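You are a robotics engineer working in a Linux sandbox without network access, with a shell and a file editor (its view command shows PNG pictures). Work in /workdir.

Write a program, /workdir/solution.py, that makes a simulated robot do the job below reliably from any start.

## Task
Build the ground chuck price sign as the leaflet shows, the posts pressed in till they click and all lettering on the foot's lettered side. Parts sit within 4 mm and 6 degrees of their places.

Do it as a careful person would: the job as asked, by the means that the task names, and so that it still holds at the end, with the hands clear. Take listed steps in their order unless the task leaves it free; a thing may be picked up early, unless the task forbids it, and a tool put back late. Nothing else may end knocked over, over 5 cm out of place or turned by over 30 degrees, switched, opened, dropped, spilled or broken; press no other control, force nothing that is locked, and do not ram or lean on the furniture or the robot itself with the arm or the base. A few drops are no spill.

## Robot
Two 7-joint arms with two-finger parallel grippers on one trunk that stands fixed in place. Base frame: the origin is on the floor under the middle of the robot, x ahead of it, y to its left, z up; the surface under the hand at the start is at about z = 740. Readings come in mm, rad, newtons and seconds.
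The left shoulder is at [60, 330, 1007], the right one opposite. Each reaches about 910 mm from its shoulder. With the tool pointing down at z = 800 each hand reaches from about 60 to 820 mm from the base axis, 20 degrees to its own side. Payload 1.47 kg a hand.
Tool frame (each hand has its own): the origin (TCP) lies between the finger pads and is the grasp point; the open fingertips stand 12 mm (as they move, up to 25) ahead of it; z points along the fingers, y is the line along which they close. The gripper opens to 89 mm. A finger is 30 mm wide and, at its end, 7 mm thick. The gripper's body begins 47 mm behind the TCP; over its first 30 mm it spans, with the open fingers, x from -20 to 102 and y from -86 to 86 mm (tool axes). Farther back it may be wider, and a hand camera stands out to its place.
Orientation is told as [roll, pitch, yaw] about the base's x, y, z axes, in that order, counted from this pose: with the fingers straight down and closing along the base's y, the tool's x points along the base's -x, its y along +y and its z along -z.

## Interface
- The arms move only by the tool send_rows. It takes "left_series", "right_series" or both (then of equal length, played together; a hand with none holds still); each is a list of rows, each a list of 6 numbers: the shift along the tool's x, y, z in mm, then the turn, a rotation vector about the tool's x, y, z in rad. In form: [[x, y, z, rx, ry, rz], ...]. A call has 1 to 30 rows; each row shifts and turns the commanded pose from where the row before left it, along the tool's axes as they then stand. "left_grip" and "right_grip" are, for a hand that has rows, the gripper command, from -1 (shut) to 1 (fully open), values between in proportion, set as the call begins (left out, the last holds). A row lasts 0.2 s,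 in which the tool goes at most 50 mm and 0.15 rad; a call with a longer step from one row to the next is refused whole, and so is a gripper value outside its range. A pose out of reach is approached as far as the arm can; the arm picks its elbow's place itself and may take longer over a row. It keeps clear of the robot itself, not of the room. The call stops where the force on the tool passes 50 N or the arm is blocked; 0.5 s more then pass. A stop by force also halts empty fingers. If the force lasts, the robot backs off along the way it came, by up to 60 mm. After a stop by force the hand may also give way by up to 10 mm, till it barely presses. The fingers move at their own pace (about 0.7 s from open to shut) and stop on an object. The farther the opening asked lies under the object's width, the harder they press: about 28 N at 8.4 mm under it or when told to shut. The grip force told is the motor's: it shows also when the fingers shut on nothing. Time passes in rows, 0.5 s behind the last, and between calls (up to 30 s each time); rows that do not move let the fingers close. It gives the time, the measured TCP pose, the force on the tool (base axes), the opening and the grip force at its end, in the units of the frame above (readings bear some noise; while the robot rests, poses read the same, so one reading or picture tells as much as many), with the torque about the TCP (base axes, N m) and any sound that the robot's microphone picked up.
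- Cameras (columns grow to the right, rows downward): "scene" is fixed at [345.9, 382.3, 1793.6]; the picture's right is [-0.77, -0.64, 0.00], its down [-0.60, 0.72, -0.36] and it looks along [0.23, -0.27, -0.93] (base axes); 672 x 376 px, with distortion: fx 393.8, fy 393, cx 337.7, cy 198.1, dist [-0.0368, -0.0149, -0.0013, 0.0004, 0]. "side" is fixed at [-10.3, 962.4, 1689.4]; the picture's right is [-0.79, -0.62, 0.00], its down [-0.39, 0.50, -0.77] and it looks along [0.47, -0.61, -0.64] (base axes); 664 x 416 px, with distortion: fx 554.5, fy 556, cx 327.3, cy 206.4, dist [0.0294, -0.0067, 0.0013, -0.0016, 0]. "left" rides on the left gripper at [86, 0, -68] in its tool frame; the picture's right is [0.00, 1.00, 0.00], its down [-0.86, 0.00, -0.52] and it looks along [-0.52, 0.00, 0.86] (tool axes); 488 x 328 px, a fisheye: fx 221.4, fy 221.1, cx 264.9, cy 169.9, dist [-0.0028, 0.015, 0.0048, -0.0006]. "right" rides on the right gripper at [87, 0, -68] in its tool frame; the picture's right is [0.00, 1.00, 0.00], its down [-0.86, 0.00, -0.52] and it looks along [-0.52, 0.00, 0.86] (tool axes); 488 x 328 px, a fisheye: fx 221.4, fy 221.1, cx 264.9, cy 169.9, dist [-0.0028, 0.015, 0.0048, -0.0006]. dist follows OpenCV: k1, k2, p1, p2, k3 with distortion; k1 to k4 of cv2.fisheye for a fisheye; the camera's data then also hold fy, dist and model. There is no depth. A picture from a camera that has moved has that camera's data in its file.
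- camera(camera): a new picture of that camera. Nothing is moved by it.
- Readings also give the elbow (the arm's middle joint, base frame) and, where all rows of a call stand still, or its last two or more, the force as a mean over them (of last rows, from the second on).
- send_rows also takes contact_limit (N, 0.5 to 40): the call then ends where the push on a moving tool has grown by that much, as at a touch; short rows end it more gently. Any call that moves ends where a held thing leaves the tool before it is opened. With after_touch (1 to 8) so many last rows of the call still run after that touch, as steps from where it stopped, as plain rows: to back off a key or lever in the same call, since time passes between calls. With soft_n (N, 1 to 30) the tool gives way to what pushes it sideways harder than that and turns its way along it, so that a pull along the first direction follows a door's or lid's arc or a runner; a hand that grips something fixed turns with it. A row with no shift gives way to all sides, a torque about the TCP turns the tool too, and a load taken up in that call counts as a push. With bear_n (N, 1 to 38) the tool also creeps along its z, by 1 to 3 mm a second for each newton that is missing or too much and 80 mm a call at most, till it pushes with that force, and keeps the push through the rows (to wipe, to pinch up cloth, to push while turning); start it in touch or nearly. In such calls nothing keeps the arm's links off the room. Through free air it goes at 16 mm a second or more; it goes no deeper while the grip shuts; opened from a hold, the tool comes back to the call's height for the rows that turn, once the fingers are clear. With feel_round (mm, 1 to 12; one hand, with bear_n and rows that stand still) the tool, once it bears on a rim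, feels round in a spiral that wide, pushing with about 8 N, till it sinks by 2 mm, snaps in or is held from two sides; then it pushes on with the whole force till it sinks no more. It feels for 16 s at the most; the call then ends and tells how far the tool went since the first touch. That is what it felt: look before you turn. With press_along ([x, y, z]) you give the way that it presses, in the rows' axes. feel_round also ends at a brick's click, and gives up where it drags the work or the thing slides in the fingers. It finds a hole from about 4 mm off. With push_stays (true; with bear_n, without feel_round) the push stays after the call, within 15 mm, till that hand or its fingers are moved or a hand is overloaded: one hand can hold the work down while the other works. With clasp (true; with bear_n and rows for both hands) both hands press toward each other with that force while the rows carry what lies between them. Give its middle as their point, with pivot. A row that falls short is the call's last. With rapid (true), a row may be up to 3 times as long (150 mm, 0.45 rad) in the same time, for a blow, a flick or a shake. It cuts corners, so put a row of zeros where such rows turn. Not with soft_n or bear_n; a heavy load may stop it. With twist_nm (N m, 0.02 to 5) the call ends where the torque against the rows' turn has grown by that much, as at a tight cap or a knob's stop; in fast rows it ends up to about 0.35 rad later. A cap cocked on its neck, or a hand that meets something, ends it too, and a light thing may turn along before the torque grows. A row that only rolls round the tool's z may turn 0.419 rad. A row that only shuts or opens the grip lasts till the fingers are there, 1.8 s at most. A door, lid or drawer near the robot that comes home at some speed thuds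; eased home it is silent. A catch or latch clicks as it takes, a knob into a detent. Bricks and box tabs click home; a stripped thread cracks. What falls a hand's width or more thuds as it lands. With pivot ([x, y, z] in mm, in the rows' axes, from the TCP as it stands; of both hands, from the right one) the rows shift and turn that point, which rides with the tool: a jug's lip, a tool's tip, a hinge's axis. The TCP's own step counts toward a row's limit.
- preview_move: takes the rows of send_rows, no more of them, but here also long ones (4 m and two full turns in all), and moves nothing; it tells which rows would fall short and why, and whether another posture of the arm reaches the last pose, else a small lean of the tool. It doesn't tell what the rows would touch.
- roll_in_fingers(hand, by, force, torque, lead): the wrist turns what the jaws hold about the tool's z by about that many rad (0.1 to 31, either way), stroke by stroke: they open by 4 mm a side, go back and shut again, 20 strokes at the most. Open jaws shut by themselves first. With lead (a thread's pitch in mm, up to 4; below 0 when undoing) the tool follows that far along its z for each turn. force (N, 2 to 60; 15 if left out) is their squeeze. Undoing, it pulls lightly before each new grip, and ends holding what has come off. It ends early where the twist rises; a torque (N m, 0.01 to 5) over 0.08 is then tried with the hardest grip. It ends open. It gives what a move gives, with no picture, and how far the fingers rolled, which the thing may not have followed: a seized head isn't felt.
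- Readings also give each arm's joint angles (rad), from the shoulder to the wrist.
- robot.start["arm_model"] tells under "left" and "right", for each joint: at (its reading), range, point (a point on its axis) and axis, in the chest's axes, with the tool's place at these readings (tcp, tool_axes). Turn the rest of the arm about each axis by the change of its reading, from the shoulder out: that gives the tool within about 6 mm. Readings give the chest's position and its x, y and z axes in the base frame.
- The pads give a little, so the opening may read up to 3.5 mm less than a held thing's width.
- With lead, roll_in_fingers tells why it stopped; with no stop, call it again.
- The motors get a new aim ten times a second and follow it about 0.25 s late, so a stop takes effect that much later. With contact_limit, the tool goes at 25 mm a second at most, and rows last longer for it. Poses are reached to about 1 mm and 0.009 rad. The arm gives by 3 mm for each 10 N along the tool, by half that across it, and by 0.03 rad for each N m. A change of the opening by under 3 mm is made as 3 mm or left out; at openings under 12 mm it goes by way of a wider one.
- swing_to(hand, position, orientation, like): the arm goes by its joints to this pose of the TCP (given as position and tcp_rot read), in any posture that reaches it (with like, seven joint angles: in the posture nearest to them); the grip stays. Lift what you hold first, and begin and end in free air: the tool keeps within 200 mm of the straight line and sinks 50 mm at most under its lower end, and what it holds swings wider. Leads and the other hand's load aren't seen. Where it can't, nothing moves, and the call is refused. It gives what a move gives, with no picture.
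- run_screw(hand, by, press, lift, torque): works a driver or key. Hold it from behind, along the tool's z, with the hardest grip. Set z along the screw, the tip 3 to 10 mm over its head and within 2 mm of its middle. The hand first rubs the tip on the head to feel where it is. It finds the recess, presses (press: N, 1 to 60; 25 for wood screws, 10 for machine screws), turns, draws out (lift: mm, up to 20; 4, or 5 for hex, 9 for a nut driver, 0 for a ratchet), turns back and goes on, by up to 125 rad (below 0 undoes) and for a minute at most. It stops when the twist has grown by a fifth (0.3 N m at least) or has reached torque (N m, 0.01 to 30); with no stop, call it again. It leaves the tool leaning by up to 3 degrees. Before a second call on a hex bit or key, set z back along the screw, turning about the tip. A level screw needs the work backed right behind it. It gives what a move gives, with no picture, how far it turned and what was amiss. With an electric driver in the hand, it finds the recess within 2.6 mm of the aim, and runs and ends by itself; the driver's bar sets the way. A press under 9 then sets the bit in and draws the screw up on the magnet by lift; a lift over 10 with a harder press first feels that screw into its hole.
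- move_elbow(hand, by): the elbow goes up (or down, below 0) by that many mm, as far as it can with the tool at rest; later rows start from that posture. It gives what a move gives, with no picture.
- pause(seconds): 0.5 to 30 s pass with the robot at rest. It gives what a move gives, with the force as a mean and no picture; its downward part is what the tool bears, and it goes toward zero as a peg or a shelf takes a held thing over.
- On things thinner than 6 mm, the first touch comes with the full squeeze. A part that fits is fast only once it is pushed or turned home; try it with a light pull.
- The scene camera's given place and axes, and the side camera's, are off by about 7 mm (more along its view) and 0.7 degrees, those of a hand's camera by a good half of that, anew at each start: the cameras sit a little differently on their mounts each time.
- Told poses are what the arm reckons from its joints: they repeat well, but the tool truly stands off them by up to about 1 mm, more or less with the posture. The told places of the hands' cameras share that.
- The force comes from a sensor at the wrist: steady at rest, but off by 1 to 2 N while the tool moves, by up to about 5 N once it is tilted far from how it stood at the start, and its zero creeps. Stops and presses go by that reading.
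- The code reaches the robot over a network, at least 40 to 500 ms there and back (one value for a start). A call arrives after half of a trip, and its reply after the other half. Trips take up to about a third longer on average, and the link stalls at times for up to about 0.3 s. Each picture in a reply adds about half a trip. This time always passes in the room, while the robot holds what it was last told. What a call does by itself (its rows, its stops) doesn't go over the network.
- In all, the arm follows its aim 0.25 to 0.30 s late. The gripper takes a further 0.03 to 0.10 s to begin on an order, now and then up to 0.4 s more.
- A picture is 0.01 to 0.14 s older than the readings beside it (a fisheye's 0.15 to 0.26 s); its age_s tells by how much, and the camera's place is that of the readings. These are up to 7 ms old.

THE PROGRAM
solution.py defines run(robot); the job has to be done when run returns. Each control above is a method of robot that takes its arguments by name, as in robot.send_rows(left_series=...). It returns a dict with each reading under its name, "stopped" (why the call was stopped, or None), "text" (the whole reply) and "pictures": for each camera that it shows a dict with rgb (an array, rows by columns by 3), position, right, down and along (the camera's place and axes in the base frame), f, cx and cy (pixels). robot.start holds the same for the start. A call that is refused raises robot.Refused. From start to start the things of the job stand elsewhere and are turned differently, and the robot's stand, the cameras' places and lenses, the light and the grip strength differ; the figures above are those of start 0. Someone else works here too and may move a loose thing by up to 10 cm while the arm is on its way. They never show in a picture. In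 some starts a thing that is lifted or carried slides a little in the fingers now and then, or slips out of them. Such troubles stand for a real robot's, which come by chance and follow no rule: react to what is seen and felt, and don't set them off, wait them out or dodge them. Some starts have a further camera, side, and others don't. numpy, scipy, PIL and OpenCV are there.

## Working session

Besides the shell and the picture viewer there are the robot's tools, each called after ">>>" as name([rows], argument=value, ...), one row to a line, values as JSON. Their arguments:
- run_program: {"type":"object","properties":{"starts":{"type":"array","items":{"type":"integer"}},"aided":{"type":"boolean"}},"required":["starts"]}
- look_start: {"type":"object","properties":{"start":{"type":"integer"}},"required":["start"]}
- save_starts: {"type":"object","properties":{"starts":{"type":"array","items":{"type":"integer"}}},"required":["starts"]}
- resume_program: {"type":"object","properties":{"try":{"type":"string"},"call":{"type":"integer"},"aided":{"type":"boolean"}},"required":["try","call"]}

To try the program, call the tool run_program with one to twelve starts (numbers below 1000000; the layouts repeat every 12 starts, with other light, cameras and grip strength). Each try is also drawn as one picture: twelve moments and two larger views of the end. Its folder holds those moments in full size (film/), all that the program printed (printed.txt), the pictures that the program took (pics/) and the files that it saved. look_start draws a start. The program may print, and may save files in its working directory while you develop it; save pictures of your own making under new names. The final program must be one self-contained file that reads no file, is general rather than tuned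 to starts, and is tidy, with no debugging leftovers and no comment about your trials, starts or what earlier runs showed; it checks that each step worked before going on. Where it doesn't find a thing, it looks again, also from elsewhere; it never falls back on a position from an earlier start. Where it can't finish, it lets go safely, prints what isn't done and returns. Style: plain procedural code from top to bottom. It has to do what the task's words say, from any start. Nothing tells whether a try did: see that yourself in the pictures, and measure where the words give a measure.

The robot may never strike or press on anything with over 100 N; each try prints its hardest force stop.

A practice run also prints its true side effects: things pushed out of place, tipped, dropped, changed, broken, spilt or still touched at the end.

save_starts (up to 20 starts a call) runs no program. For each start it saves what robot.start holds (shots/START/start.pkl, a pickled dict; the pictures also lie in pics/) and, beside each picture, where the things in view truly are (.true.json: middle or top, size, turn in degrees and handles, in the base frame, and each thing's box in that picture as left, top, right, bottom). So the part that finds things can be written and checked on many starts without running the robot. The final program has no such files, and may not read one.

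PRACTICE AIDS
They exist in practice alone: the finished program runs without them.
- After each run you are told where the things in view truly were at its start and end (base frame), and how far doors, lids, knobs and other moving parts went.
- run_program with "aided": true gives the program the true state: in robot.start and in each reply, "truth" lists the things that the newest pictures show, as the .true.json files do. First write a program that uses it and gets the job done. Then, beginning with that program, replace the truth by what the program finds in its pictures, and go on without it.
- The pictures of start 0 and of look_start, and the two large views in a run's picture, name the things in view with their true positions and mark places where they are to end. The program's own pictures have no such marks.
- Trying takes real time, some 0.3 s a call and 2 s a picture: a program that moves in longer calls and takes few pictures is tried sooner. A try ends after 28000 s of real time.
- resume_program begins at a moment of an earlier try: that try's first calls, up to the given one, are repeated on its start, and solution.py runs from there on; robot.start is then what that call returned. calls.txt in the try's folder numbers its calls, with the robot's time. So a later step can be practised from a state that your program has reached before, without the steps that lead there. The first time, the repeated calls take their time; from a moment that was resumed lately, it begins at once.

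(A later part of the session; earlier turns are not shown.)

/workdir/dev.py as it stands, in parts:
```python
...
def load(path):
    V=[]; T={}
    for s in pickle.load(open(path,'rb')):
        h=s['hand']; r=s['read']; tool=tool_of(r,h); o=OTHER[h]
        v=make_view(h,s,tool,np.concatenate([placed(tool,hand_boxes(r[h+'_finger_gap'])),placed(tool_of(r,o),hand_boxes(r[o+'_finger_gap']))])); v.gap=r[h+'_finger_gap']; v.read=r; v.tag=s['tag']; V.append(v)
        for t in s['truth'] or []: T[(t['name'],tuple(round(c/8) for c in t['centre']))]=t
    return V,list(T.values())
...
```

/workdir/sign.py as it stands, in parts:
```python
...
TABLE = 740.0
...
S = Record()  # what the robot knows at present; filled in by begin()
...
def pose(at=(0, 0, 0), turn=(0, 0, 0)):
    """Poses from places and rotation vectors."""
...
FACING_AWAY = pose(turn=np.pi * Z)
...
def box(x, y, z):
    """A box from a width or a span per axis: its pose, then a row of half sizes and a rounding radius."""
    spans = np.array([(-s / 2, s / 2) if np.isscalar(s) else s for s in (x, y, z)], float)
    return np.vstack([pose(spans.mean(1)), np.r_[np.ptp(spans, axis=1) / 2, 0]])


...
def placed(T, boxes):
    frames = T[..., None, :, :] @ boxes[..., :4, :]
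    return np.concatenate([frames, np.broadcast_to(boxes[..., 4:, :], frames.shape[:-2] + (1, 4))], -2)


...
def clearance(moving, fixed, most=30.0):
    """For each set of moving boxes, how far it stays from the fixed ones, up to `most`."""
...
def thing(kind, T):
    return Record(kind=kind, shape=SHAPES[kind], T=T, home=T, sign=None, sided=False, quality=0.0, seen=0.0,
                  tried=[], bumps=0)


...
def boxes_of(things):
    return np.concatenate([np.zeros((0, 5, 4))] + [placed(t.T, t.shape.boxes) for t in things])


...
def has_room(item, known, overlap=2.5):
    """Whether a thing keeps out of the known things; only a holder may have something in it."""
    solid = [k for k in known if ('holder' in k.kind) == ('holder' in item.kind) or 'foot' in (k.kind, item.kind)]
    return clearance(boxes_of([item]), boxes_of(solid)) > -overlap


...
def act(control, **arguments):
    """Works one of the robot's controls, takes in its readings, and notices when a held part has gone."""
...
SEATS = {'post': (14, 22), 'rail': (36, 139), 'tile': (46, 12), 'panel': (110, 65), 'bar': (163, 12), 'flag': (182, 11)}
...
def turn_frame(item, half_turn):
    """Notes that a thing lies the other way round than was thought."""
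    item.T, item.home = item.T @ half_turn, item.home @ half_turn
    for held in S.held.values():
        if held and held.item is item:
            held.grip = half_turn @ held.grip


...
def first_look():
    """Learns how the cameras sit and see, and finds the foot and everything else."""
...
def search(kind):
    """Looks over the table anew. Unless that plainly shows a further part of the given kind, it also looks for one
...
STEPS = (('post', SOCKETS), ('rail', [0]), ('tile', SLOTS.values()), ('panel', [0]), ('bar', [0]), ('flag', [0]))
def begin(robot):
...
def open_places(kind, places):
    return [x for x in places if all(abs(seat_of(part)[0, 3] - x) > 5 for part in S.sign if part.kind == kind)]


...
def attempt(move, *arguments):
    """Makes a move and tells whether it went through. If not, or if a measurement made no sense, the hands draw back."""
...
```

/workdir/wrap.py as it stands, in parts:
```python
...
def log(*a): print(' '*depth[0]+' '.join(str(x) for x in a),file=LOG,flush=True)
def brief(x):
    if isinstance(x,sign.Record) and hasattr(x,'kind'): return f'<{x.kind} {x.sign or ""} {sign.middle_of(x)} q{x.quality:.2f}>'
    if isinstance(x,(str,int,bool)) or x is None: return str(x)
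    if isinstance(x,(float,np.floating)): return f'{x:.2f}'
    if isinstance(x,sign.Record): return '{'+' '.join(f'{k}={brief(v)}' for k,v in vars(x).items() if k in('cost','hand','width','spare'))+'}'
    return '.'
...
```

```bash
cd /workdir && sed -n 1452,1724p solution.py
```

```text
         {'tile holder': 2, 'post holder': 1}, {'flag holder': 1})


def look(*hands):
    """Fresh views from the cameras of these hands."""
    act('pause', seconds=0.5)
    robot = np.concatenate([arm_boxes(hand, loaded=False) for hand in HANDS])
    return [make_view(hand, S.robot.camera(camera=hand)['pictures'][hand], tool_now(hand), robot) for hand in hands]


def tour():
    """Views of the table from high up, by one free hand after the other; each tour takes other stations."""
    views = []
    for hand in [hand for hand in HANDS if not S.held[hand]]:
        side = np.sign(S.arm[hand].points[1, 1])
        park(OTHER[hand])
        set_gap(hand, OPEN)
        tools = np.array([pose([x, side * y, 1010], -side * turn * Z) @ pose(turn=(0.09 - lean) * Y) @ POINTING_DOWN
                          for x, y, turn, lean in STATIONS[S.tours % len(STATIONS)]])
        q, reached = inverse(hand, tools)
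        for posture in q[reached]:
            if path := find_path(hand, posture, surroundings(hand)):
                follow(hand, path)
                views += look(hand)
        park(hand)
    S.tours += 1
    return views


def of_kind(*kinds):
    return [t for t in S.things if t.kind in kinds]


def is_built_in(item):
    return any(item is part for part in S.sign)


def is_held(item):
    return any(held and held.item is item for held in S.held.values())


def loose(kind):
    return [t for t in of_kind(kind) if not is_built_in(t)]


def others_than(item):
    return [t for t in S.things if t is not item]


def is_still_there(item, views):
    same = best_fit(best_views(views, item), [thing(item.kind, item.T)], others_than(item), ON_TABLE, (2, 2))
    return same.seen < 12 or same.quality > 0.6 * min(item.quality, 0.6) and norm(middle_of(same) - middle_of(item)) < 4


def add_holder(item, views):
    """If an upright panel or flag stands in a holder, notes the holder and sets the part in its middle."""
    kind = item.kind.split()[-1] + ' holder'
    nearby = [thing(kind, holder_under(item, kind).T @ pose(across * Y)) for across in (0, -9, 9)]
    holder = best_fit(best_views(views, item), nearby, S.things, ON_TABLE, (8, 5, 3, 2, 2))
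    if holder.quality > 0.3:
        item.T = holder.T @ pose(RESTS[item.kind][0][1] * Z)
        S.things += [holder] if has_room(holder, S.things) else []


def follow_foot(space):
    """Moves the sign to where its foot is seen, if the foot matches better there than where it was."""
    others = [t for t in S.things if not is_built_in(t)]
    if found := find(space, ['foot'], others, 0.3):
        best = best_fit(best_views(space.views, found), [thing('foot', S.foot.T), found], others, ON_TABLE)
        T = best.T if best.T[:3, 0] @ S.foot.T[:3, 0] > 0 else best.T @ FACING_AWAY
        for part in S.sign[::-1]:
            part.T = T @ inv(S.foot.T) @ part.T


def take_stock(views):
    """Brings the list of things up to date with these views; returns the space that they show."""
    S.things = [t for t in S.things if is_built_in(t) or is_held(t) or is_still_there(t, views)]
    zone = table_zone(views)
    space = scan(views, zone)
    follow_foot(space)
    for counts in STOCK:
        while (kinds := [kind for kind in counts if len(of_kind(kind)) < counts[kind]]) and (
                item := find(space, kinds, S.things, 0 if 'leaflet' in counts else 0.38)):
            S.things.append(item)
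            if item.kind == 'leaflet' and item.T[0, 1] < 0:
                item.T = item.T @ FACING_AWAY
            if item.kind in ('panel', 'spare panel', 'flag') and item.T[2, 2] > 0.9:
                add_holder(item, views)
    for holder in of_kind('post holder') if len(of_kind('post')) < 2 else ():
        for post in posts_in(holder, views, S.things)[:2]:
            if post.quality > 0.28 and len(of_kind('post')) < 2 and has_room(post, of_kind('post')):
                S.things.append(post)
    for heights in (space, scan(views, zone, POST_TOPS)) if len(of_kind('post')) < 2 else ():
        while len(of_kind('post')) < 2 and (item := find(heights, ['post'], S.things, 0.4)):
            S.things.append(item)
    return space


def first_look():
    """Learns how the cameras sit and see, and finds the foot and everything else."""
    S.views += tour()
    S.first_views = S.first_views or list(S.views)
    for hand in HANDS:
        own = [view for view in S.views if view.hand == hand]
        S.mount[hand] = find_mount(own, gap_now(hand))
        S.table_colour[hand] = table_colour(own)
    for view in S.views:
        view.labels = None
    S.foot = find(scan(S.views, table_zone(S.views)), ['foot'], [], 0.15)
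    if not S.foot:
        raise Setback('the foot was not found')
    true_up_mounts(S.views, S.foot)
    S.things, S.sign = [S.foot], [S.foot]
    take_stock(S.views)


def merit(item):
    """How well a match may stand for a part that was lost: less where nothing has changed since the first tour."""
    as_before = surface_shows(['as before'], best_views(S.views, item), item, skin_of(item), others_than(item))
    return item.quality * (1 - 0.6 * as_before.sum() / (len(as_before) + 1))


def search(kind):
    """Looks over the table anew. Unless that plainly shows a further part of the given kind, it also looks for one
    that lies askew, on the table or on the sign; such a match is passed over the next time."""
    S.views, known = S.views[-20:] + tour(), loose(kind)
    space, S.missing = take_stock(S.views), None
    found = [t for t in loose(kind) if all(t is not k for k in known)]
    if kind not in RESTS or any(merit(t) > 0.6 for t in found):
        return
    others = [t for t in S.things if all(t is not f for f in found)]
    round_sign = scan(S.views, S.foot.T[:2, 3] + np.array([[-200], [200]]), layers=62)
    matches = [match for where in (space, round_sign) for match in find_fallen(where, kind, others + S.guessed)]
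    _, item = max(matches, key=lambda match: match[0], default=(0, None))
    if item and all(merit(item) > 1.15 * merit(t) if has_room(item, [t]) else item.quality > 1.1 * t.quality for t in found):
        S.things, S.guessed = others + [item], S.guessed + [thing(kind, item.T)]
    else:
        S.guessed = []


def face_points(item):
    half, low, high = item.shape.text
    return put(item.T, np.array(list(product((-half, 0, half), [-item.shape.boxes[0][4, 1] - 1], (low, high)))))


def view_of(hands, points, facing, cone, distances=(190, 300), **options):
    """Takes the first of these hands that can see the points to a viewpoint, and returns that hand."""
    for hand in hands:
        path = plan_view(hand, points, facing, cone, distances, **options)
        if path:
            follow(hand, path)
            return hand
    return None


def on_the_table(item, T):
    """A pose lowered or raised till the thing touches the table."""
    return pose((TABLE - put(T, corners(item.shape.boxes))[:, 2].min()) * Z) @ T


def end_for_end(item):
    """Half turns after which a part looks much the same; a post's black plug may not show against what is behind it."""
    if item.kind == 'post':
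        return [pose(plug * Z) @ head_over_heels(item) for plug in (0, 22)]
    return [head_over_heels(item)] * (item.kind not in ('foot', 'panel') and not item.sign)


def second_opinion(match, space, others):
    """A better match, if there is one, for a plate that leans in its holder's loose pocket or lies propped on something."""
    kind, rivals = match.kind, []
    for holder in of_kind(kind + ' holder'):
        leaning = [thing(kind, holder.T @ pose([x, 0, RESTS[kind][0][1]], angle * X))
                   for x, angle in product((0, -11, 11), np.linspace(-0.8, 0.8, 17))]
        rivals += [best_fit(space.views, leaning, others, IN_POCKET, frame=holder.T)]
    if all(t.quality < 0.48 for t in rivals):
        rivals += [fallen for _, fallen in find_fallen(space, kind, others)]
    return max([match] + rivals, key=lambda t: t.quality * (1.1 * containment(space.views, t) if t is match else 1))


def settle(item, views):
    """Fits a resting thing to close views, also moved, turned about or leaning; returns how well it fits."""
    others = others_than(item)
    holders = [t for t in others if 'holder' in t.kind and distance_to(item.T[:3, 3], boxes_of([t]))[0] < 0]
    around = middle_of(item)[:2] + np.array([[-1], [1]]) * (item.shape.size.max() / 2 + 110)
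    if holders and stands_raised(item):
        fit(views, [([item, holders[0]], (1.5, 1.5, 0.01, 1e-4, 1e-4, 0.02))], others, (5, 3, 2, 2))
        best = best_fit(views, [thing(item.kind, item.T)], others, (1, 1, 0.01, 0.005, 0.005, 0.005))
    else:
        poses = [about_middle(item, pose(turn=a * Z)) for a in (0, 0.12, -0.12)]
        poses += [item.T @ turn for turn in end_for_end(item)]
        poses += [rival.T for rival in [find(scan(views, around), [item.kind], others)] if rival]
        best = best_fit(views, [thing(item.kind, T) for T in poses], others, ON_TABLE, (8, 5, 3, 2, 2))
        leans = [about_middle(best, pose(turn=best.T[:3, :3] @ (a * axis))) for a in (0.25, -0.25)
                 for axis in (X, Y, Z) if abs(best.T[2, :3] @ axis) < 0.7]
        leaning = best_fit(views, [thing(item.kind, T) for T in [best.T, item.T] + [on_the_table(best, T) for T in leans]],
                           others, ANYHOW, (8, 5, 3, 2, 2))
        if leaning.quality > 1.15 * best.quality + 0.03:
            best = leaning
            best.T = max(best.T, on_the_table(best, best.T), key=lambda T: T[2, 3])
    if item.kind in PLATES and (best.quality < 0.55 or containment(views, best) < 0.97):
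        best = second_opinion(best, scan(views, around), others)
    best.quality *= item is S.foot or has_room(best, S.sign, 7)
    if best.quality > 0.3:
        if norm(step_between(item.T, best.T)[3:]) > 0.5:
            item.sign, item.sided = None, False
        item.T, item.quality = best.T, best.quality
    return best.quality


def refit_neighbours(item, views):
    """Sets the places of the things that lie close round a part by close views of it."""
    for other in others_than(item):
        if not is_built_in(other) and 2 < clearance(boxes_of([other]), boxes_of([item]), 50) < 45:
            same = best_fit(views, [thing(other.kind, other.T)], others_than(other), (2, 2, 0.01, 1e-4, 1e-4, 0.02), (4, 3, 2, 2))
            if same.quality > 0.4 and same.seen > 25:
                other.T = same.T


def forget(item, views=()):
    """Notes that a thing is not where it was, and that older views of the table no longer hold."""
    if item is not S.foot:
        S.things, S.sign = others_than(item), [part for part in S.sign if part is not item]
    S.views, S.tours, S.missing = list(views), 0, item.kind
    S.unpressed = None if item is S.unpressed else S.unpressed


def nearest_hands(point):
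    return sorted(HANDS, key=lambda hand: norm(S.arm[hand].points[1] - point))


def examine(item):
    """Looks closely at a resting thing until its pose is certain, and reads it if a camera can get to its face."""
    middle = middle_of(item)
    hands = nearest_hands(middle)
    toward = unit((S.arm[hands[0]].points[1] - middle) * [1, 1, 0])
    if item.shape.text and abs(item.T[2, 1]) < 0.5:
        toward = item.T[:3, 1] * np.sign(item.T[:3, 1] @ toward)
    top = corners(boxes_of([item])[:1])
    top = top[top[:, 2] >= middle[2]] + 2 * Z
    views, quality = [], 0.0
    for turn in (0.7, -0.7, 0, 1.6, -1.6, np.pi):
        hand = view_of(hands, top, Z + pose(turn=turn * Z)[:3, :3] @ toward, 0.4)
        views += look(hand) if hand else []
        if hand and len(views) > 1:
            quality = settle(item, views)
            if quality > 0.45 and len(views) > len(item.tried) or quality < 0.3 and len(views) > 2:
                break
    if quality < 0.3 and len(views) > 1:
        forget(item, views)
        raise Setback(f'the {item.kind} is not where it was')
    if norm(middle_of(item) - middle) > 30:
        S.views = []
        raise Setback(f'the {item.kind} has moved')
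    if len(views) > 1:
        refit_neighbours(item, views)
    if item.shape.text:
        if not item.sided and item.T[:3, 1] @ (toward + Z) > 0:
            turn_frame(item, FACING_AWAY)
        read_lettering(item, views)
        for _ in range(2):
            if item.sign or item.T[2, 1] > 0.5:
                break
            hand = view_of(hands, face_points(item), 0.6 * Z - item.T[:3, 1], 0.45, (165, 240))
            read_lettering(item, look(hand) if hand else [])


# ---------------------------------------------------------------- handling parts

IN_FINGERS = (4, 1, 4, 0.012, 0.1, 0.007)  # how far a held part may be off, in the tool's axes
SIGN_DOUBT = (1.0, 1.0, 0.01, 1e-4, 1e-4, 0.005)
TOOL_DOUBT = (0.8, 0.004)
# Tries at setting a part into an opening: how far aside of the aim, and with how many newtons.
PROBES = ((0, 0, 8), (0, 0, 11), (0, 1.5, 13), (0, -1.5, 13), (1.8, 0, 13), (-1.8, 0, 13))
```

```bash
cd /workdir && cat > tmp/mp.py <<'EOF'
import sys,glob,json,re,numpy as np
from PIL import Image,ImageDraw
run=glob.glob('/workdir/runs/'+sys.argv[1]+'*')[0]; cols=int(sys.argv[2]); sc=float(sys.argv[3])
fs={int(re.match(r'(\d+)',f.split('/')[-1]).group(1)):f for f in glob.glob(run+'/pics/*.png')}
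ims=[]
for a in sys.argv[4:]:
    f=fs[int(a)]; im=Image.open(f).convert('RGB'); im=im.resize((int(im.width*sc),int(im.height*sc)),Image.LANCZOS)
    j=json.load(open(f[:-3]+'json')); ImageDraw.Draw(im).text((3,3),f.split('/')[-1]+' '+str(j['position']),fill=(255,0,255)); ims.append(im)
w,h=ims[0].size; M=Image.new('RGB',(w*cols,h*((len(ims)+cols-1)//cols)))
for i,im in enumerate(ims): M.paste(im,(i%cols*w,i//cols*h))
M.save('/workdir/tmp/a.png')
EOF
ls runs/029_start15600/pics | grep png | sort -n | awk -F_ '$1>850 && $1<1130{printf "%s ", $0}'; python tmp/mp.py 029_start15600 3 0.9 1022 1029 1033 1045 1055 1059 1076 1079 1084 2>&1 | tail -1
```

```text
852_left.png 853_right.png 858_left.png 859_right.png 871_left.png 872_right.png 876_left.png 878_right.png 884_left.png 885_right.png 896_right.png 902_right.png 905_right.png 909_right.png 917_left.png 924_left.png 927_left.png 931_left.png 934_left.png 942_right.png 952_left.png 953_right.png 964_left.png 965_right.png 969_left.png 970_right.png 977_left.png 978_right.png 985_left.png 991_left.png 995_left.png 1003_left.png 1004_right.png 1011_left.png 1014_left.png 1018_left.png 1021_left.png 1027_left.png 1031_left.png 1037_left.png 1040_left.png 1043_left.png 1046_left.png 1052_right.png 1055_right.png 1061_right.png 1064_right.png 1070_right.png 1073_right.png 1076_right.png 1082_right.png 1087_left.png 1094_left.png 1098_left.png 1110_left.png 1117_left.png 1120_left.png 1124_left.png KeyError: 1022
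```

```bash
cd /workdir && python tmp/mp.py 029_start15600 3 0.9 985 991 995 1003 1087 1094 1098 1110 1124 2>&1 | tail -1
```

```text
(no output)
```

View /workdir/tmp/a.png

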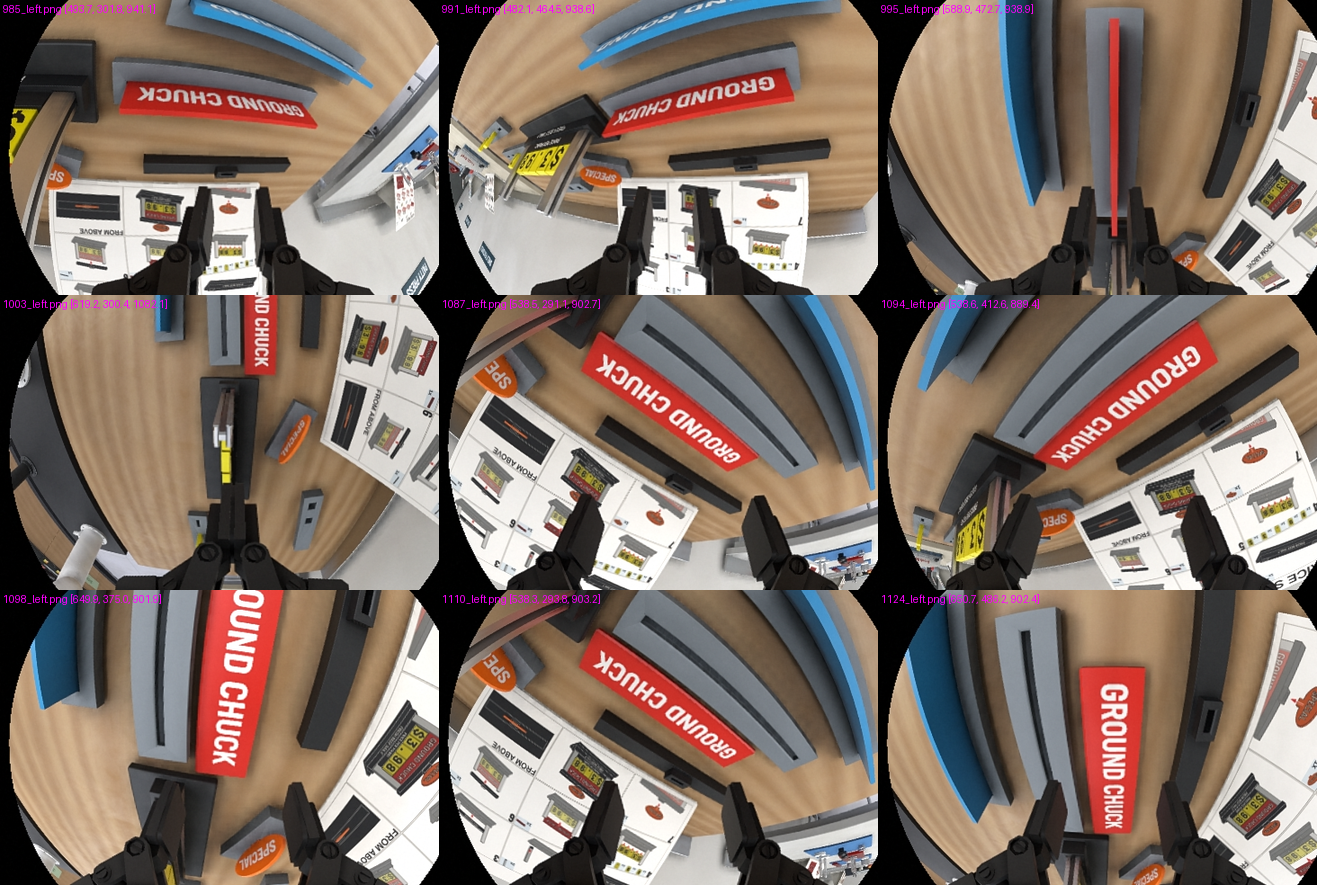

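```bash
cd /workdir && grep -n -A4 "^STOCK" solution.py; grep -n -A14 "^RESTS" solution.py; sed -n 655,720p solution.py; python - <<'EOF'
import glob,json,re
fs=sorted(glob.glob('/workdir/runs/029_start15600/pics/*.json'),key=lambda f:int(re.match(r'(\d+)',f.split('/')[-1]).group(1)))
o=[]
for f in fs:
    n=int(re.match(r'(\d+)',f.split('/')[-1]).group(1)); j=json.load(open(f))
    if 1085<n<1420 and 'left' in f and j['position'][2]<960: o.append(f"{n}:{[int(x) for x in j['position']]}".replace(' ',''))
print(' '.join(o))
EOF
```

```text
1451:STOCK = ({'leaflet': 1}, {'panel': 1}, {'spare panel': 1}, {'flag': 1}, {'tile': 12}, {'bar': 1, 'rail': 1},
1452-         {'tile holder': 2, 'post holder': 1}, {'flag holder': 1})
1453-
1454-
1455-def look(*hands):
451:RESTS = {'tile': ((ON_FACE, 0), (UPRIGHT, 0), (UPRIGHT, 9), (ON_SIDE, 0), (ON_HEAD, 0)),
452-         'flag': ((UPRIGHT, 9), (UPRIGHT, 0), (ON_FACE, 0)), 'panel': ((UPRIGHT, 8), (UPRIGHT, 0), (ON_FACE, 0)),
453-         'rail': ((UPRIGHT, 0), (ON_FACE, 0), (ON_HEAD, 0)), 'bar': ((UPRIGHT, 0), (ON_FACE, 0)),
454-         'post': ((ON_FACE, 0), (ON_SIDE, 0), *product([UPRIGHT], (0, 12, 20, 28, 36))), 'spare panel': ((UPRIGHT, 8),)}
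455-PLATES = ('flag', 'panel')  # thin parts whose colour no other thing has
456-POST_TOPS = TABLE + 150  # a standing post shows by its top, above this height
457-BEHIND_LEAFLET = box(430, (-100, 250), (0, 300))[None]  # the space whose colours come from the leaflet's drawings
458-ON_TABLE = (4, 4, 0.01, 1e-4, 1e-4, 0.1)
459-IN_POCKET = (1, 1, 0.5, 0.05, 0.02, 0.02)
460-ANYHOW = (3, 3, 3, 0.1, 0.1, 0.1)
461-
462-
463-def bits(colours):
464-    return sum(1 << COLOURS.index(c) for c in colours)
465-
def stands_raised(item):
    return item.T[2, 2] > 0.99 and TABLE + 6 < item.T[2, 3] < TABLE + 11


def heading_of(item):
    """Which way a thing is turned on the table, by an axis of it that lies about level."""
    x, y, _ = item.T[:3, 0 if abs(item.T[2, 0]) < 0.7 else 2]
    return np.arctan2(y, x)


def holder_under(item, kind):
    return thing(kind, pose([*item.T[:2, 3], TABLE], heading_of(item) * Z))


def best_fit(views, candidates, others, doubt, reaches=(5, 3, 2, 2), frame=UPRIGHT):
    """Fits each candidate on its own and returns the one that matches the views best; in doubt, the first."""
    for item in candidates:
        around = list(others) + ([holder_under(item, 'tile holder')] if stands_raised(item) else [])
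        fit(views, [([item], in_own_axes(item, doubt, frame))], around, reaches)
        item.quality *= min(1, 0.3 + colour_share(views, item, around))
        if doubt in (ANYHOW, IN_POCKET):
            item.quality *= containment(views, item)
    return max(candidates, key=lambda t: (t.quality * (1.06 if t is candidates[0] else 1) - 0.25) * (t.seen + 10))


def has_room(item, known, overlap=2.5):
    """Whether a thing keeps out of the known things; only a holder may have something in it."""
    solid = [k for k in known if ('holder' in k.kind) == ('holder' in item.kind) or 'foot' in (k.kind, item.kind)]
    return clearance(boxes_of([item]), boxes_of(solid)) > -overlap


def find(space, kinds, known, least=0.45):
    """The best match in a scanned space for one of these kinds of thing in a resting pose, or None."""
    votes = evidence(space, SHAPES[kinds[0]].colours, known)
    found = [(score, item, (kind, n)) for kind in kinds for n, (rest, height) in enumerate(RESTS.get(kind, [(UPRIGHT, 0)]))
             for score, item in guesses(space, votes, kind, resting(kind, rest, TABLE + height))]
    found.sort(key=lambda guess: -guess[0])
    while found:
        top, leader, _ = found[0]
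        here = [norm(middle_of(item) - middle_of(leader)) < 45 for _, item, _ in found]
        best_per_rest = {}
        for (score, item, rest), near in zip(found, here):
            if near and score > 0.6 * top:
                best_per_rest.setdefault(rest, item)
        rivals = list(best_per_rest.values())
        rivals += [thing(t.kind, about_middle(t, FACING_AWAY)) for t in rivals if abs(t.T[2, 2]) < 0.99]
        found = [guess for guess, near in zip(found, here) if not near]
        best = best_fit(best_views(space.views, leader), rivals, known, ON_TABLE)
        if best.quality > least and has_room(best, known):
            return best
    return None


def unexplained(space, colours):
    """A scanned space without the colours that are as on the first tour, and without the sights in which
    the sign hides a cell or may lend it its colour."""
    labels = np.where(space.labels & bits(['as before']) > 0, space.labels & bits(['table', 'any']), space.labels)
    alike = boxes_of([part for part in S.sign[1:] if set(part.shape.colours) & set(colours)])
    coloured = (labels & bits(colours) > 0).any(0)
    cells = space.cells[coloured]
    for view, own in zip(space.views, labels):
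        eye = camera_of(view)[:3, 3]
        own[coloured] *= ~blocked(eye, cells, boxes_of(S.sign[1:])) & ~blocked(eye, eye + 900 * unit(cells - eye), alike, 3.0)
    return Record(**{**vars(space), 'labels': labels})


1087:[538,291,902] 1094:[538,412,889] 1098:[649,375,901] 1110:[538,293,903] 1117:[539,414,890] 1120:[506,382,884] 1124:[650,486,902] 1134:[543,294,904] 1141:[542,416,891] 1145:[524,403,883] 1150:[686,237,909] 1161:[566,324,903] 1167:[576,487,891] 1170:[533,427,901] 1174:[735,308,911] 1178:[640,546,873] 1182:[664,504,901] 1187:[585,306,899] 1191:[577,486,891] 1194:[534,425,901] 1198:[736,308,910] 1203:[642,545,872] 1206:[773,363,910] 1218:[572,335,892] 1225:[539,482,873] 1228:[539,437,890] 1232:[716,291,895] 1236:[640,566,869] 1239:[791,367,958] 1252:[582,304,896] 1258:[558,491,870] 1261:[549,422,899] 1266:[733,305,906] 1270:[638,544,869] 1273:[787,417,903] 1356:[584,326,895] 1362:[568,512,880] 1365:[642,432,914] 1368:[642,432,914] 1372:[665,544,903] 1382:[587,326,898] 1388:[541,480,877] 1391:[540,435,893] 1406:[548,355,890] 1412:[532,488,887] 1415:[515,459,888] 1419:[674,275,872]
```

```bash
cd /workdir && cat dev.py; cat hooks.py; cat inject.py
```

```text
import sys; sys.path.insert(0,'/workdir')
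import pickle, numpy as np, cv2, sign
from sign import *
np.set_printoptions(suppress=True,linewidth=200,precision=2)
def tool_of(r,h):
    T=pose(r[h+'_position']); T[:3,:3]=Rotation.from_euler('xyz',r[h+'_tcp_rot']).as_matrix()@POINTING_DOWN[:3,:3]; return T
def load(path):
    V=[]; T={}
    for s in pickle.load(open(path,'rb')):
        h=s['hand']; r=s['read']; tool=tool_of(r,h); o=OTHER[h]
        v=make_view(h,s,tool,np.concatenate([placed(tool,hand_boxes(r[h+'_finger_gap'])),placed(tool_of(r,o),hand_boxes(r[o+'_finger_gap']))])); v.gap=r[h+'_finger_gap']; v.read=r; v.tag=s['tag']; V.append(v)
        for t in s['truth'] or []: T[(t['name'],tuple(round(c/8) for c in t['centre']))]=t
    return V,list(T.values())
def kind_of(n):
    for a,b in(('holder',n),(' round','spare panel'),('panel','panel'),('tile','tile'),('post','post'),('rail','rail'),('bar','bar'),('flag','flag'),('foot','foot'),('leaflet','leaflet')):
        if a in n: return b
def true_thing(t):
    k=kind_of(t['name'])
    if k not in SHAPES: return None
    T=pose(t['centre'],np.radians(t['yaw'])*Z)@pose(turn=np.radians(t['tilt'])*X)@pose(-SHAPES[k].middle)
    b=thing(k,T); b.name=t['name']; return b
def overlay(v,things,sc=2,crop=None,gam=.7):
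    im=cv2.resize((255*v.rgb[:,:,::-1]**gam).astype(np.uint8),None,fx=sc,fy=sc,interpolation=cv2.INTER_CUBIC)
    for t in things:
        e=visible_edges(v,t,boxes_of([o for o in things if o is not t]))
        if len(e)<1: continue
        tm=edge_terms(v,inv(camera_of(v))@t.T,e,2)
        for p,w in zip(tm.pixels,tm.match/tm.worth): cv2.circle(im,tuple(int(round(x*16)) for x in (p+.5)*sc-.5),11,(0,255,0) if w>.4 else (255,0,255),-1,cv2.LINE_AA,4)
    return np.ascontiguousarray(im[::-1,::-1])
def mont(ims,cols,out='/workdir/tmp/a.png'):
    ims=list(ims)
    while len(ims)%cols: ims.append(np.zeros_like(ims[0]))
    cv2.imwrite(out,np.vstack([np.hstack(ims[i:i+cols]) for i in range(0,len(ims),cols)]))
def load_run(d):
    """views of a run made with wrap.py"""
    d=d if '/' in d else __import__('glob').glob(f'/workdir/runs/{d}*')[0]
    sh=pickle.load(open(d+'/views.pkl','rb')); st=pickle.load(open(d+'/start.pkl','rb'))
    class R: start=st
    begin(R)
    class L:
        c={}
        def __len__(s): return len(sh)
        def __getitem__(o,n):
            if isinstance(n,slice): return [o[k] for k in range(len(sh))[n]]
            if n not in o.c:
                s=sh[n]; v=make_view(s['hand'],s['picture'],s['tool'],s['robot']); v.s=s; v.n=n; o.c[n]=v
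                if len(o.c)>80: o.c.pop(next(iter(o.c)))
            return o.c[n]
    V=L()
    S.mount=dict(sh[-1]['mount']); S.table_colour=dict(sh[-1]['colour'])
    return V
def restore(v):
    s=v.s; S.now=s['now']; S.things=[]; S.sign=[]
    for k,T,sg,sd,built,q in s['things']:
        t=thing(k,T); t.sign=sg; t.sided=sd; t.quality=q; t.home=T; S.things.append(t)
        if built: S.sign.append(t)
    S.foot=of_kind('foot')[0] if S.things else None; S.held=dict.fromkeys(HANDS)
    for h,(k,g,w) in s['held'].items():
        S.held[h]=Record(item=min(loose(k),key=lambda t:norm(t.T-tool_now(h)@inv(g))),grip=g,width=w)
def truths(v): return [b for b in map(true_thing,v.s['truth'] or []) if b]
import numpy as np, sign, os, pickle
from sign import *
def nearest_truth(P,item):
    import dev
    T=[t for t in (P.last.get('truth') or []) if dev.kind_of(t['name'])==item.kind]
    return min(T,key=lambda t:norm(np.array(t['centre'])-middle_of(item)),default=None)
def install(W,P):
    def diff(item):
        t=nearest_truth(P,item)
        if t: W.log('  truth',t['name'],'est-true',middle_of(item)-t['centre'],'yaw',t['yaw'],'tilt',t['tilt'],'est yaw %.1f tilt %.1f'%(np.degrees(np.arctan2(item.T[1,0],item.T[0,0])),np.degrees(np.arccos(np.clip(item.T[2,2],-1,1)))))
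    def after(name,fn):
        f=getattr(sign,name)
        def g(*a,**k):
            r=f(*a,**k); fn(r,*a); return r
        setattr(sign,name,g)
    after('examine',lambda r,i:diff(i)); after('measure_held',lambda r,h,v:diff(S.held[h].item)); after('measure_sign',lambda r,v:diff(S.foot))
    after('seen_at_seat',lambda r,i,s,v,h=0:W.log('seat?',i.kind,r[1],'q%.2f'%r[0].quality,step_between(S.foot.T@s,r[0].T)*[1,1,1,57,57,57]))
    after('take_stock',lambda r,v:W.log('stock',' '.join(f'{t.kind}:{t.quality:.2f}' for t in S.things)))
    rl=sign.read_lettering
    def read_lettering(item,views):
        F=[best_face(views,item,T) for T in (item.T,item.T@FACING_AWAY)]
        rl(item,views)
        W.log('ink',item.kind,[f and '%.3f d%.2f s%.2f'%(np.nanstd(strokes(f)),f.detail,f.shown) for f in F],item.sign)
    sign.read_lettering=read_lettering
    if os.path.exists('/workdir/inject.py'):
        import inject; inject.install(W,P)
"""dev only: drops a carried part at a chosen share of a swing"""
import os, re, json, numpy as np, sign
from sign import *
def install(W,P):
    start=re.search(r'start(\d+)',os.getcwd()).group(1)
    plan={k:list(v) for k,v in json.load(open('/workdir/inject.json')).get(start,{}).items()}
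    if not plan: return
    real=P.r
    class R:
        start=real.start; Refused=real.Refused
        def __getattr__(s,n): return getattr(real,n)
        def swing_to(s,**k):
            h=k['hand']; held=S.held[h]; p=held and plan.get(held.item.kind)
            if p:
                p[0]-=1
                if p[0]==0:
                    q=posture_now(h)+p[1]*(np.array(k['like'])-posture_now(h)); T=forward(h,q[None])[0][0]
                    try: real.swing_to(hand=h,position=T[:3,3].tolist(),orientation=Rotation.from_matrix((T@POINTING_DOWN)[:3,:3]).as_euler('xyz').tolist(),like=q.tolist())
                    except real.Refused as e: W.log('inject refused',e)
                    real.send_rows(**{h+'_series':[[0.]*6],h+'_grip':min(1,2*(held.width+12)/OPEN-1)})
                    real.pause(seconds=0.5)
                    r=real.send_rows(**{h+'_series':[[0.]*6],h+'_grip':-1.0}); N=W.N; N[0]+=3
                    W.log('INJECT drop',held.item.kind,r[h+'_position']); print('inject',held.item.kind,np.round(r[h+'_position']))
                    return {**r,'stopped':'the held thing left the tool'}
            return real.swing_to(**k)
    P.r=R()
    aim=sign.take_aim
    def take_aim(h,pl):
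        held=S.held[h]
        for key,p in plan.items():
            if key.startswith('put') and key.endswith(held.item.kind):
                p[0]-=1
                if p[0]==0:
                    d=tool_now(h)[:3,:3].T@np.array([p[1],p[2],0.])
                    real.send_rows(**{h+'_series':[[*map(float,d),0.,0.,0.]]})
                    real.send_rows(**{h+'_series':[[0.]*6],h+'_grip':min(1,2*(held.width+12)/OPEN-1)}); real.pause(seconds=0.5)
                    r=real.send_rows(**{h+'_series':[[0.]*6],h+'_grip':-1.0}); W.N[0]+=4
                    W.log('INJECT drop',held.item.kind,r[h+'_position']); print('inject',held.item.kind,np.round(r[h+'_position']))
        return aim(h,pl)
    sign.take_aim=take_aim
```

```bash
cd /workdir && python tmp/mp.py 029_start15600 3 0.9 1134 1150 1161 1178 1182 1206 1239 1273 1372 2>&1 | tail -1
```

```text
(no output)
```

View /workdir/tmp/a.png

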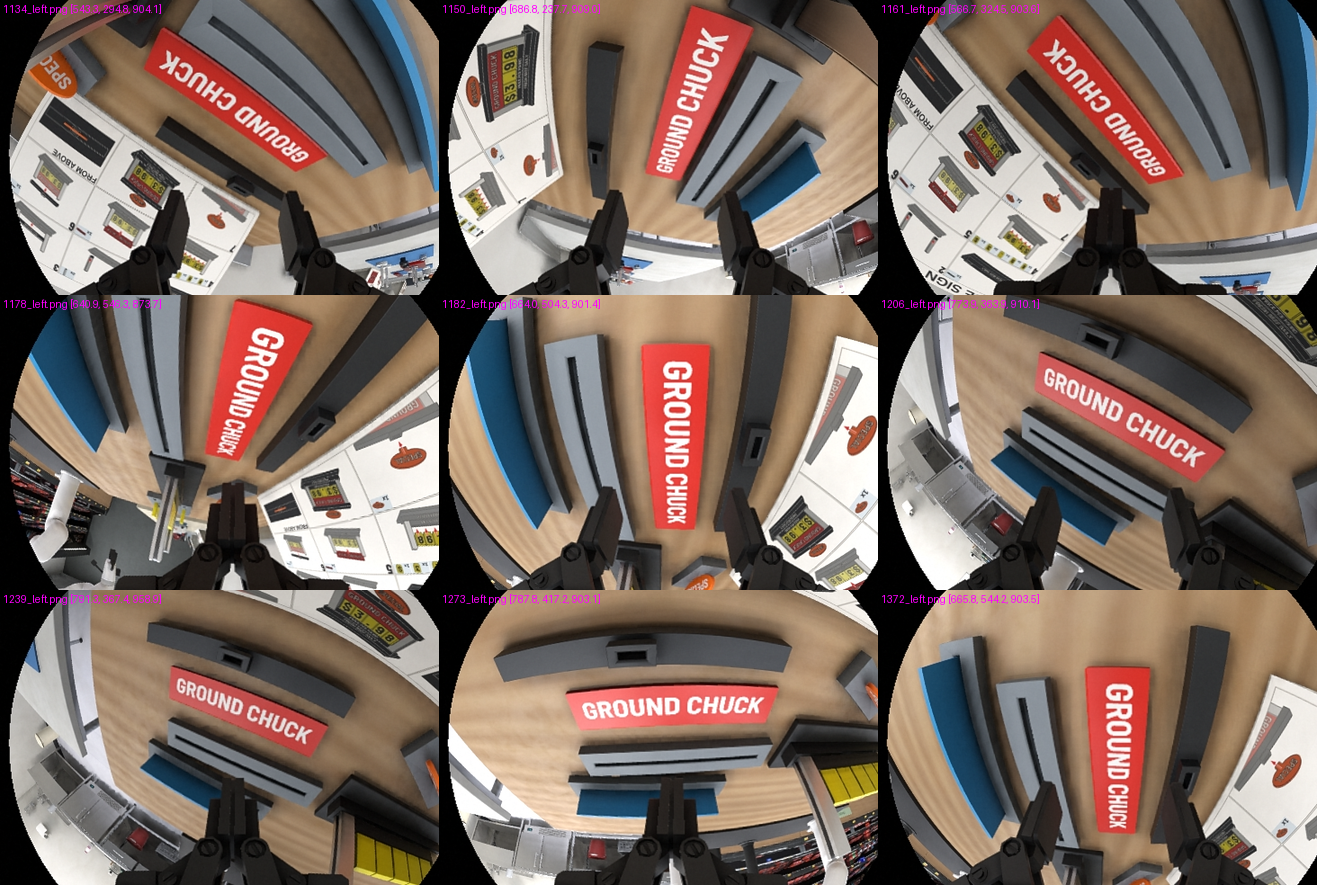

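>>> save_starts(starts=[15600])

```text
shots/15600: start.pkl, pics/000_scene.true.json, pics/000_right.true.json, pics/000_left.true.json, pics/000_side.true.json
```

```bash
cd /workdir && grep -n -B1 -A3 "^STEPS" solution.py; sed -n 813,822p solution.py; sed -n 953,990p solution.py; sed -n 1091,1104p solution.py; sed -n 295,299p solution.py; grep -n -A22 "^def seen_at_seat" solution.py | head -60
```

```text
2093-# The leaflet's steps: a kind of part, and its places along the sign.
2094:STEPS = (('post', SOCKETS), ('rail', [0]), ('tile', SLOTS.values()), ('panel', [0]), ('bar', [0]), ('flag', [0]))
2095-
2096-
2097-def begin(robot):
def arm_model(start, hand):
    """An arm's joints in the base frame, with the ranges that leave it some freedom."""
    model, chest = start['arm_model'][hand], axes_pose(start['chest position'], *start['chest axes'])
    low, high = np.array(model['range']).T + [[0.12], [-0.12]]
    low[[3, 5]], high[[3, 5]] = (0.4, -1.2), (2.5, 2.4)
    return Record(at=np.array(model['at']), low=low, high=high, points=put(chest, np.array(model['point'])),
                  axes=unit(np.array(model['axis']) @ chest[:3, :3].T),
                  tool=chest @ axes_pose(model['tcp'], *model['tool_axes']))


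def act(control, **arguments):
    """Works one of the robot's controls, takes in its readings, and notices when a held part has gone."""
    S.now = getattr(S.robot, control)(**arguments)
    S.clicks += sum('heard' in line and ('snap' in line or 'click' in line) for line in S.now['text'].split('\n'))
    for hand, held in S.held.items():
        if held:
            held.item.T = tool_now(hand) @ inv(held.grip)
            if gap_now(hand) < max(1.3, held.width - 6) or hand + '_series' in arguments and 'left the tool' in (S.now['stopped'] or ''):
                S.held[hand] = None
                forget(held.item)
                raise Setback(f'the {held.item.kind} slipped out of the {hand} hand')
    return S.now['stopped']


def straight(hand, goal, speed=40.0, **options):
    """Moves the tool in a straight line; returns why it stopped short, or None."""
    start = tool_now(hand)
    step = step_between(start, goal)
    count = int(max(1, np.ceil(norm(step[:3]) / speed), np.ceil(norm(step[3:]) / 0.12)))
    shares = np.linspace(0, 1, count + 1)[:, None]
    way = pose(shares * step[:3], shares * step[3:])
    rows = [step_between(a, b).tolist() for a, b in zip(way, way[1:])]
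    for first in range(0, count, 30):
        stopped = act('send_rows', **{hand + '_series': rows[first:first + 30]}, **options)
        if stopped:
            return stopped
    return None


def shift(hand, by, speed=40.0, **options):
    return straight(hand, pose(by) @ tool_now(hand), speed, **options)


def set_gap(hand, gap):
    act('send_rows', **{hand + '_series': [[0.0] * 6], hand + '_grip': float(np.clip(2 * gap / OPEN - 1, -1, 1))})


def arm_room(hand, q, fixed):
def is_parked(hand):
    return abs(posture_now(hand) - S.parked[hand])[:6].max() < 0.15


def park(hand):
    if not is_parked(hand):
        travel(hand, np.r_[S.parked[hand][:6], posture_now(hand)[6].clip(-2.8, 2.8)])


# ---------------------------------------------------------------- choosing grips and viewpoints

SPARE_GAP = 14.0  # how much wider than a part the fingers open round it
RISE = 70.0  # how far over a resting part a hand stops to look, and how far it lifts it
# Ways to come at a part: spare opening, skew, room left round the hand, and what that costs.
def thing(kind, T):
    return Record(kind=kind, shape=SHAPES[kind], T=T, home=T, sign=None, sided=False, quality=0.0, seen=0.0,
                  tried=[], bumps=0)


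2043:def seen_at_seat(item, seat, views, has_fallen=False):
2044-    """The best match for a part in or over its seat, and whether that is in the seat. A part that has fallen
2045-    could be anywhere, so its match has to be clearer."""
2046-    measure_sign(views)
2047-    heights = range(0, SEATS[item.kind][1] + 8 if has_fallen else 7, 6)
2048-    doubt = (1.5, 1, 2, 0.004 if item.kind in ('rail', 'bar') else 0.02, 0.02, 0.02)
2049-    best = best_fit(views, [thing(item.kind, seated_pose(seat, height)) for height in heights], others_than(item), doubt,
2050-                    frame=S.foot.T)
2051-    error = step_between(seated_pose(seat, 0), best.T)
2052-    least = {'bar': 0.33}.get(item.kind, 0.43) if has_fallen else 0.22
2053-    return best, best.quality > least and norm(error[:3]) < 3.8 and norm(error[3:]) < 0.08
2054-
2055-
2056-def check_seat(item, seat, has_fallen):
2057-    """Adds a part that has left the hand over the sign to the sign, if it is seen in its seat."""
2058-    item.T, S.things, S.placing = seated_pose(seat, 0), others_than(item) + [item], None
2059-    views = look(*HANDS)
2060-    best, is_seated = seen_at_seat(item, seat, views, has_fallen)
2061-    if not is_seated:
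2062-        views = views_of_sign(corners(boxes_of([item])[:1]) + 15 * sign_front())
2063-        best, is_seated = seen_at_seat(item, seat, views, has_fallen)
2064-    if not is_seated:
2065-        item.T = best.T
```

```bash
cd /workdir && cat > mid.py <<'EOF'
"""dev: enter mid-run on a resumed try, with the given parts taken as built"""
import sys,pickle,re,os; sys.path.insert(0,'/workdir')
import wrap, sign, numpy as np
from sign import *
def make(built,priors=(),most=12):
    def entry(P):
        st=pickle.load(open('/workdir/shots/%s/start.pkl'%re.search(r'start(\d+)',os.getcwd()).group(1),'rb'))
        P.start={**{k:st[k] for k in ('arm_model','chest position','chest axes')},**P.start}
        begin(P); act('pause',seconds=0.5)
        S.things=[thing('tile holder',pose([608,100,TABLE+z],np.pi/2*Z)) for z in range(0,180,20)]
        sign.first_look()
        if S.foot.T[1,0]>0: turn_frame(S.foot,FACING_AWAY)
        S.foot.sided=True; S.foot.sign='x'
        sg=placed(S.foot.T,box(280,60,(0,200))[None])
        S.things=[S.foot]+[t for t in S.things[1:] if clearance(boxes_of([t]),sg)>0 and t.kind not in built]
        for kind,places in STEPS:
            for x in places if kind in built else ():
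                t=thing(kind,S.foot.T@pose([x,0,SEATS[kind][0]])); t.sided=True; t.sign='x'; t.quality=.6; S.things.append(t); S.sign.append(t)
        for k,x,y,a in priors:
            t=thing(k,pose([x,y,TABLE],np.radians(a)*Z)); t.quality=.6
            if has_room(t,S.things): S.things.append(t)
        wrap.log('things',*[wrap.brief(t) for t in S.things])
        for kind,places in STEPS:
            n=0
            while open_places(kind,places) and n<most:
                n+=1; attempt(go_on,kind,open_places(kind,places))
            if n==most: break
            if kind not in built: break
    return lambda robot: wrap.run(robot,entry)
EOF
cat > solution.py <<'EOF'
import sys
sys.path.insert(0,'/workdir')
import mid
run=mid.make(('post','rail','tile'),[('panel holder',594,387,-87)],9)
EOF
sed -n 1015,1030p runs/029_start15600/calls.txt | tr '\n' ';'
```

```text
1015 1678.1 s swing_to;1016 1680.5 s swing_to;1017 1681.5 s pause;1018 1681.6 s camera;1019 1684.1 s swing_to;1020 1690.4 s swing_to;1021 1691.5 s pause;1022 1691.6 s camera;1023 1693.0 s swing_to;1024 1695.1 s swing_to;1025 1697.2 s swing_to;1026 1699.3 s swing_to;1027 1701.4 s swing_to;1028 1702.5 s pause;1029 1702.5 s camera;1030 1704.9 s send_rows;
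```

>>> resume_program(try="029_start15600", call=1016, aided=true)

```text
start 15600: the program ran to its end; ended at 2281 s after 340 calls; force stops 0; side effects: sign chuck is still touched; picture: runs/031_start15600/film.png
truly, at the start (base frame, mm): price rail middle [663.0, 366.0, 751.0], turned 91.0 degrees; dollar tile middle [381.0, -215.0, 746.0], turned 12.0 degrees; figure three tile middle [586.0, -316.0, 746.0], turned -175.0 degrees; point tile middle [588.0, -197.0, 772.0], turned -106.0 degrees; figure nine tile middle [710.0, 24.0, 746.0], turned -95.0 degrees; figure eight tile middle [730.0, -96.0, 746.0], turned 175.0 degrees; ground chuck panel middle [594.0, 387.0, 774.0], turned -87.0 degrees; cross bar middle [733.0, 433.0, 755.0], turned -88.0 degrees; offer flag middle [725.0, 142.0, 777.0], turned -111.0 degrees; grooved post middle [817.0, -51.0, 828.0], turned -82.0 degrees; grooved post middle [825.0, -110.0, 828.0], turned -82.0 degrees; figure four tile middle [528.0, -198.0, 781.0], turned -90.0 degrees; ground round panel middle [508.0, 430.0, 774.0], turned -90.0 degrees; panel holder middle [508.0, 430.0, 748.0], turned -90.0 degrees; tile holder middle [528.0, -230.0, 750.0], turned -90.0 degrees; sign foot middle [608.0, 100.0, 758.0], turned -90.0 degrees
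truly, at the end (base frame, mm): price rail middle [608.0, 99.0, 787.0], turned -90.0 degrees; dollar tile middle [513.0, 119.0, 746.0], turned 175.0 degrees; figure three tile middle [453.0, 70.0, 746.0], turned 179.0 degrees; point tile middle [608.0, 100.0, 818.0], turned -90.0 degrees; figure nine tile middle [609.0, 60.0, 818.0], turned -90.0 degrees; figure eight tile middle [608.0, 21.0, 818.0], turned -90.0 degrees; ground chuck panel middle [430.0, -50.0, 813.0], turned 22.0 degrees; cross bar middle [733.0, 433.0, 755.0], turned -88.0 degrees; offer flag middle [725.0, 142.0, 777.0], turned -111.0 degrees; grooved post middle [608.0, 215.0, 835.0], turned -90.0 degrees; grooved post middle [608.0, -15.0, 835.0], turned -90.0 degrees; figure four tile middle [528.0, -198.0, 781.0], turned -90.0 degrees; sign foot middle [608.0, 100.0, 758.0], turned -90.0 degrees; tile holder middle [528.0, -230.0, 750.0], turned -90.0 degrees; figure seven tile middle [633.0, -198.0, 781.0], turned -90.0 degrees; tile holder middle [633.0, -230.0, 750.0], turned -90.0 degrees
Setback: the left hand missed the panel.
Setback: the panel slipped out of the left hand.
Setback: the left hand missed the panel.
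Setback: the panel has moved.
calls 340 pics 59 real 415 cpu 56 built 9
```

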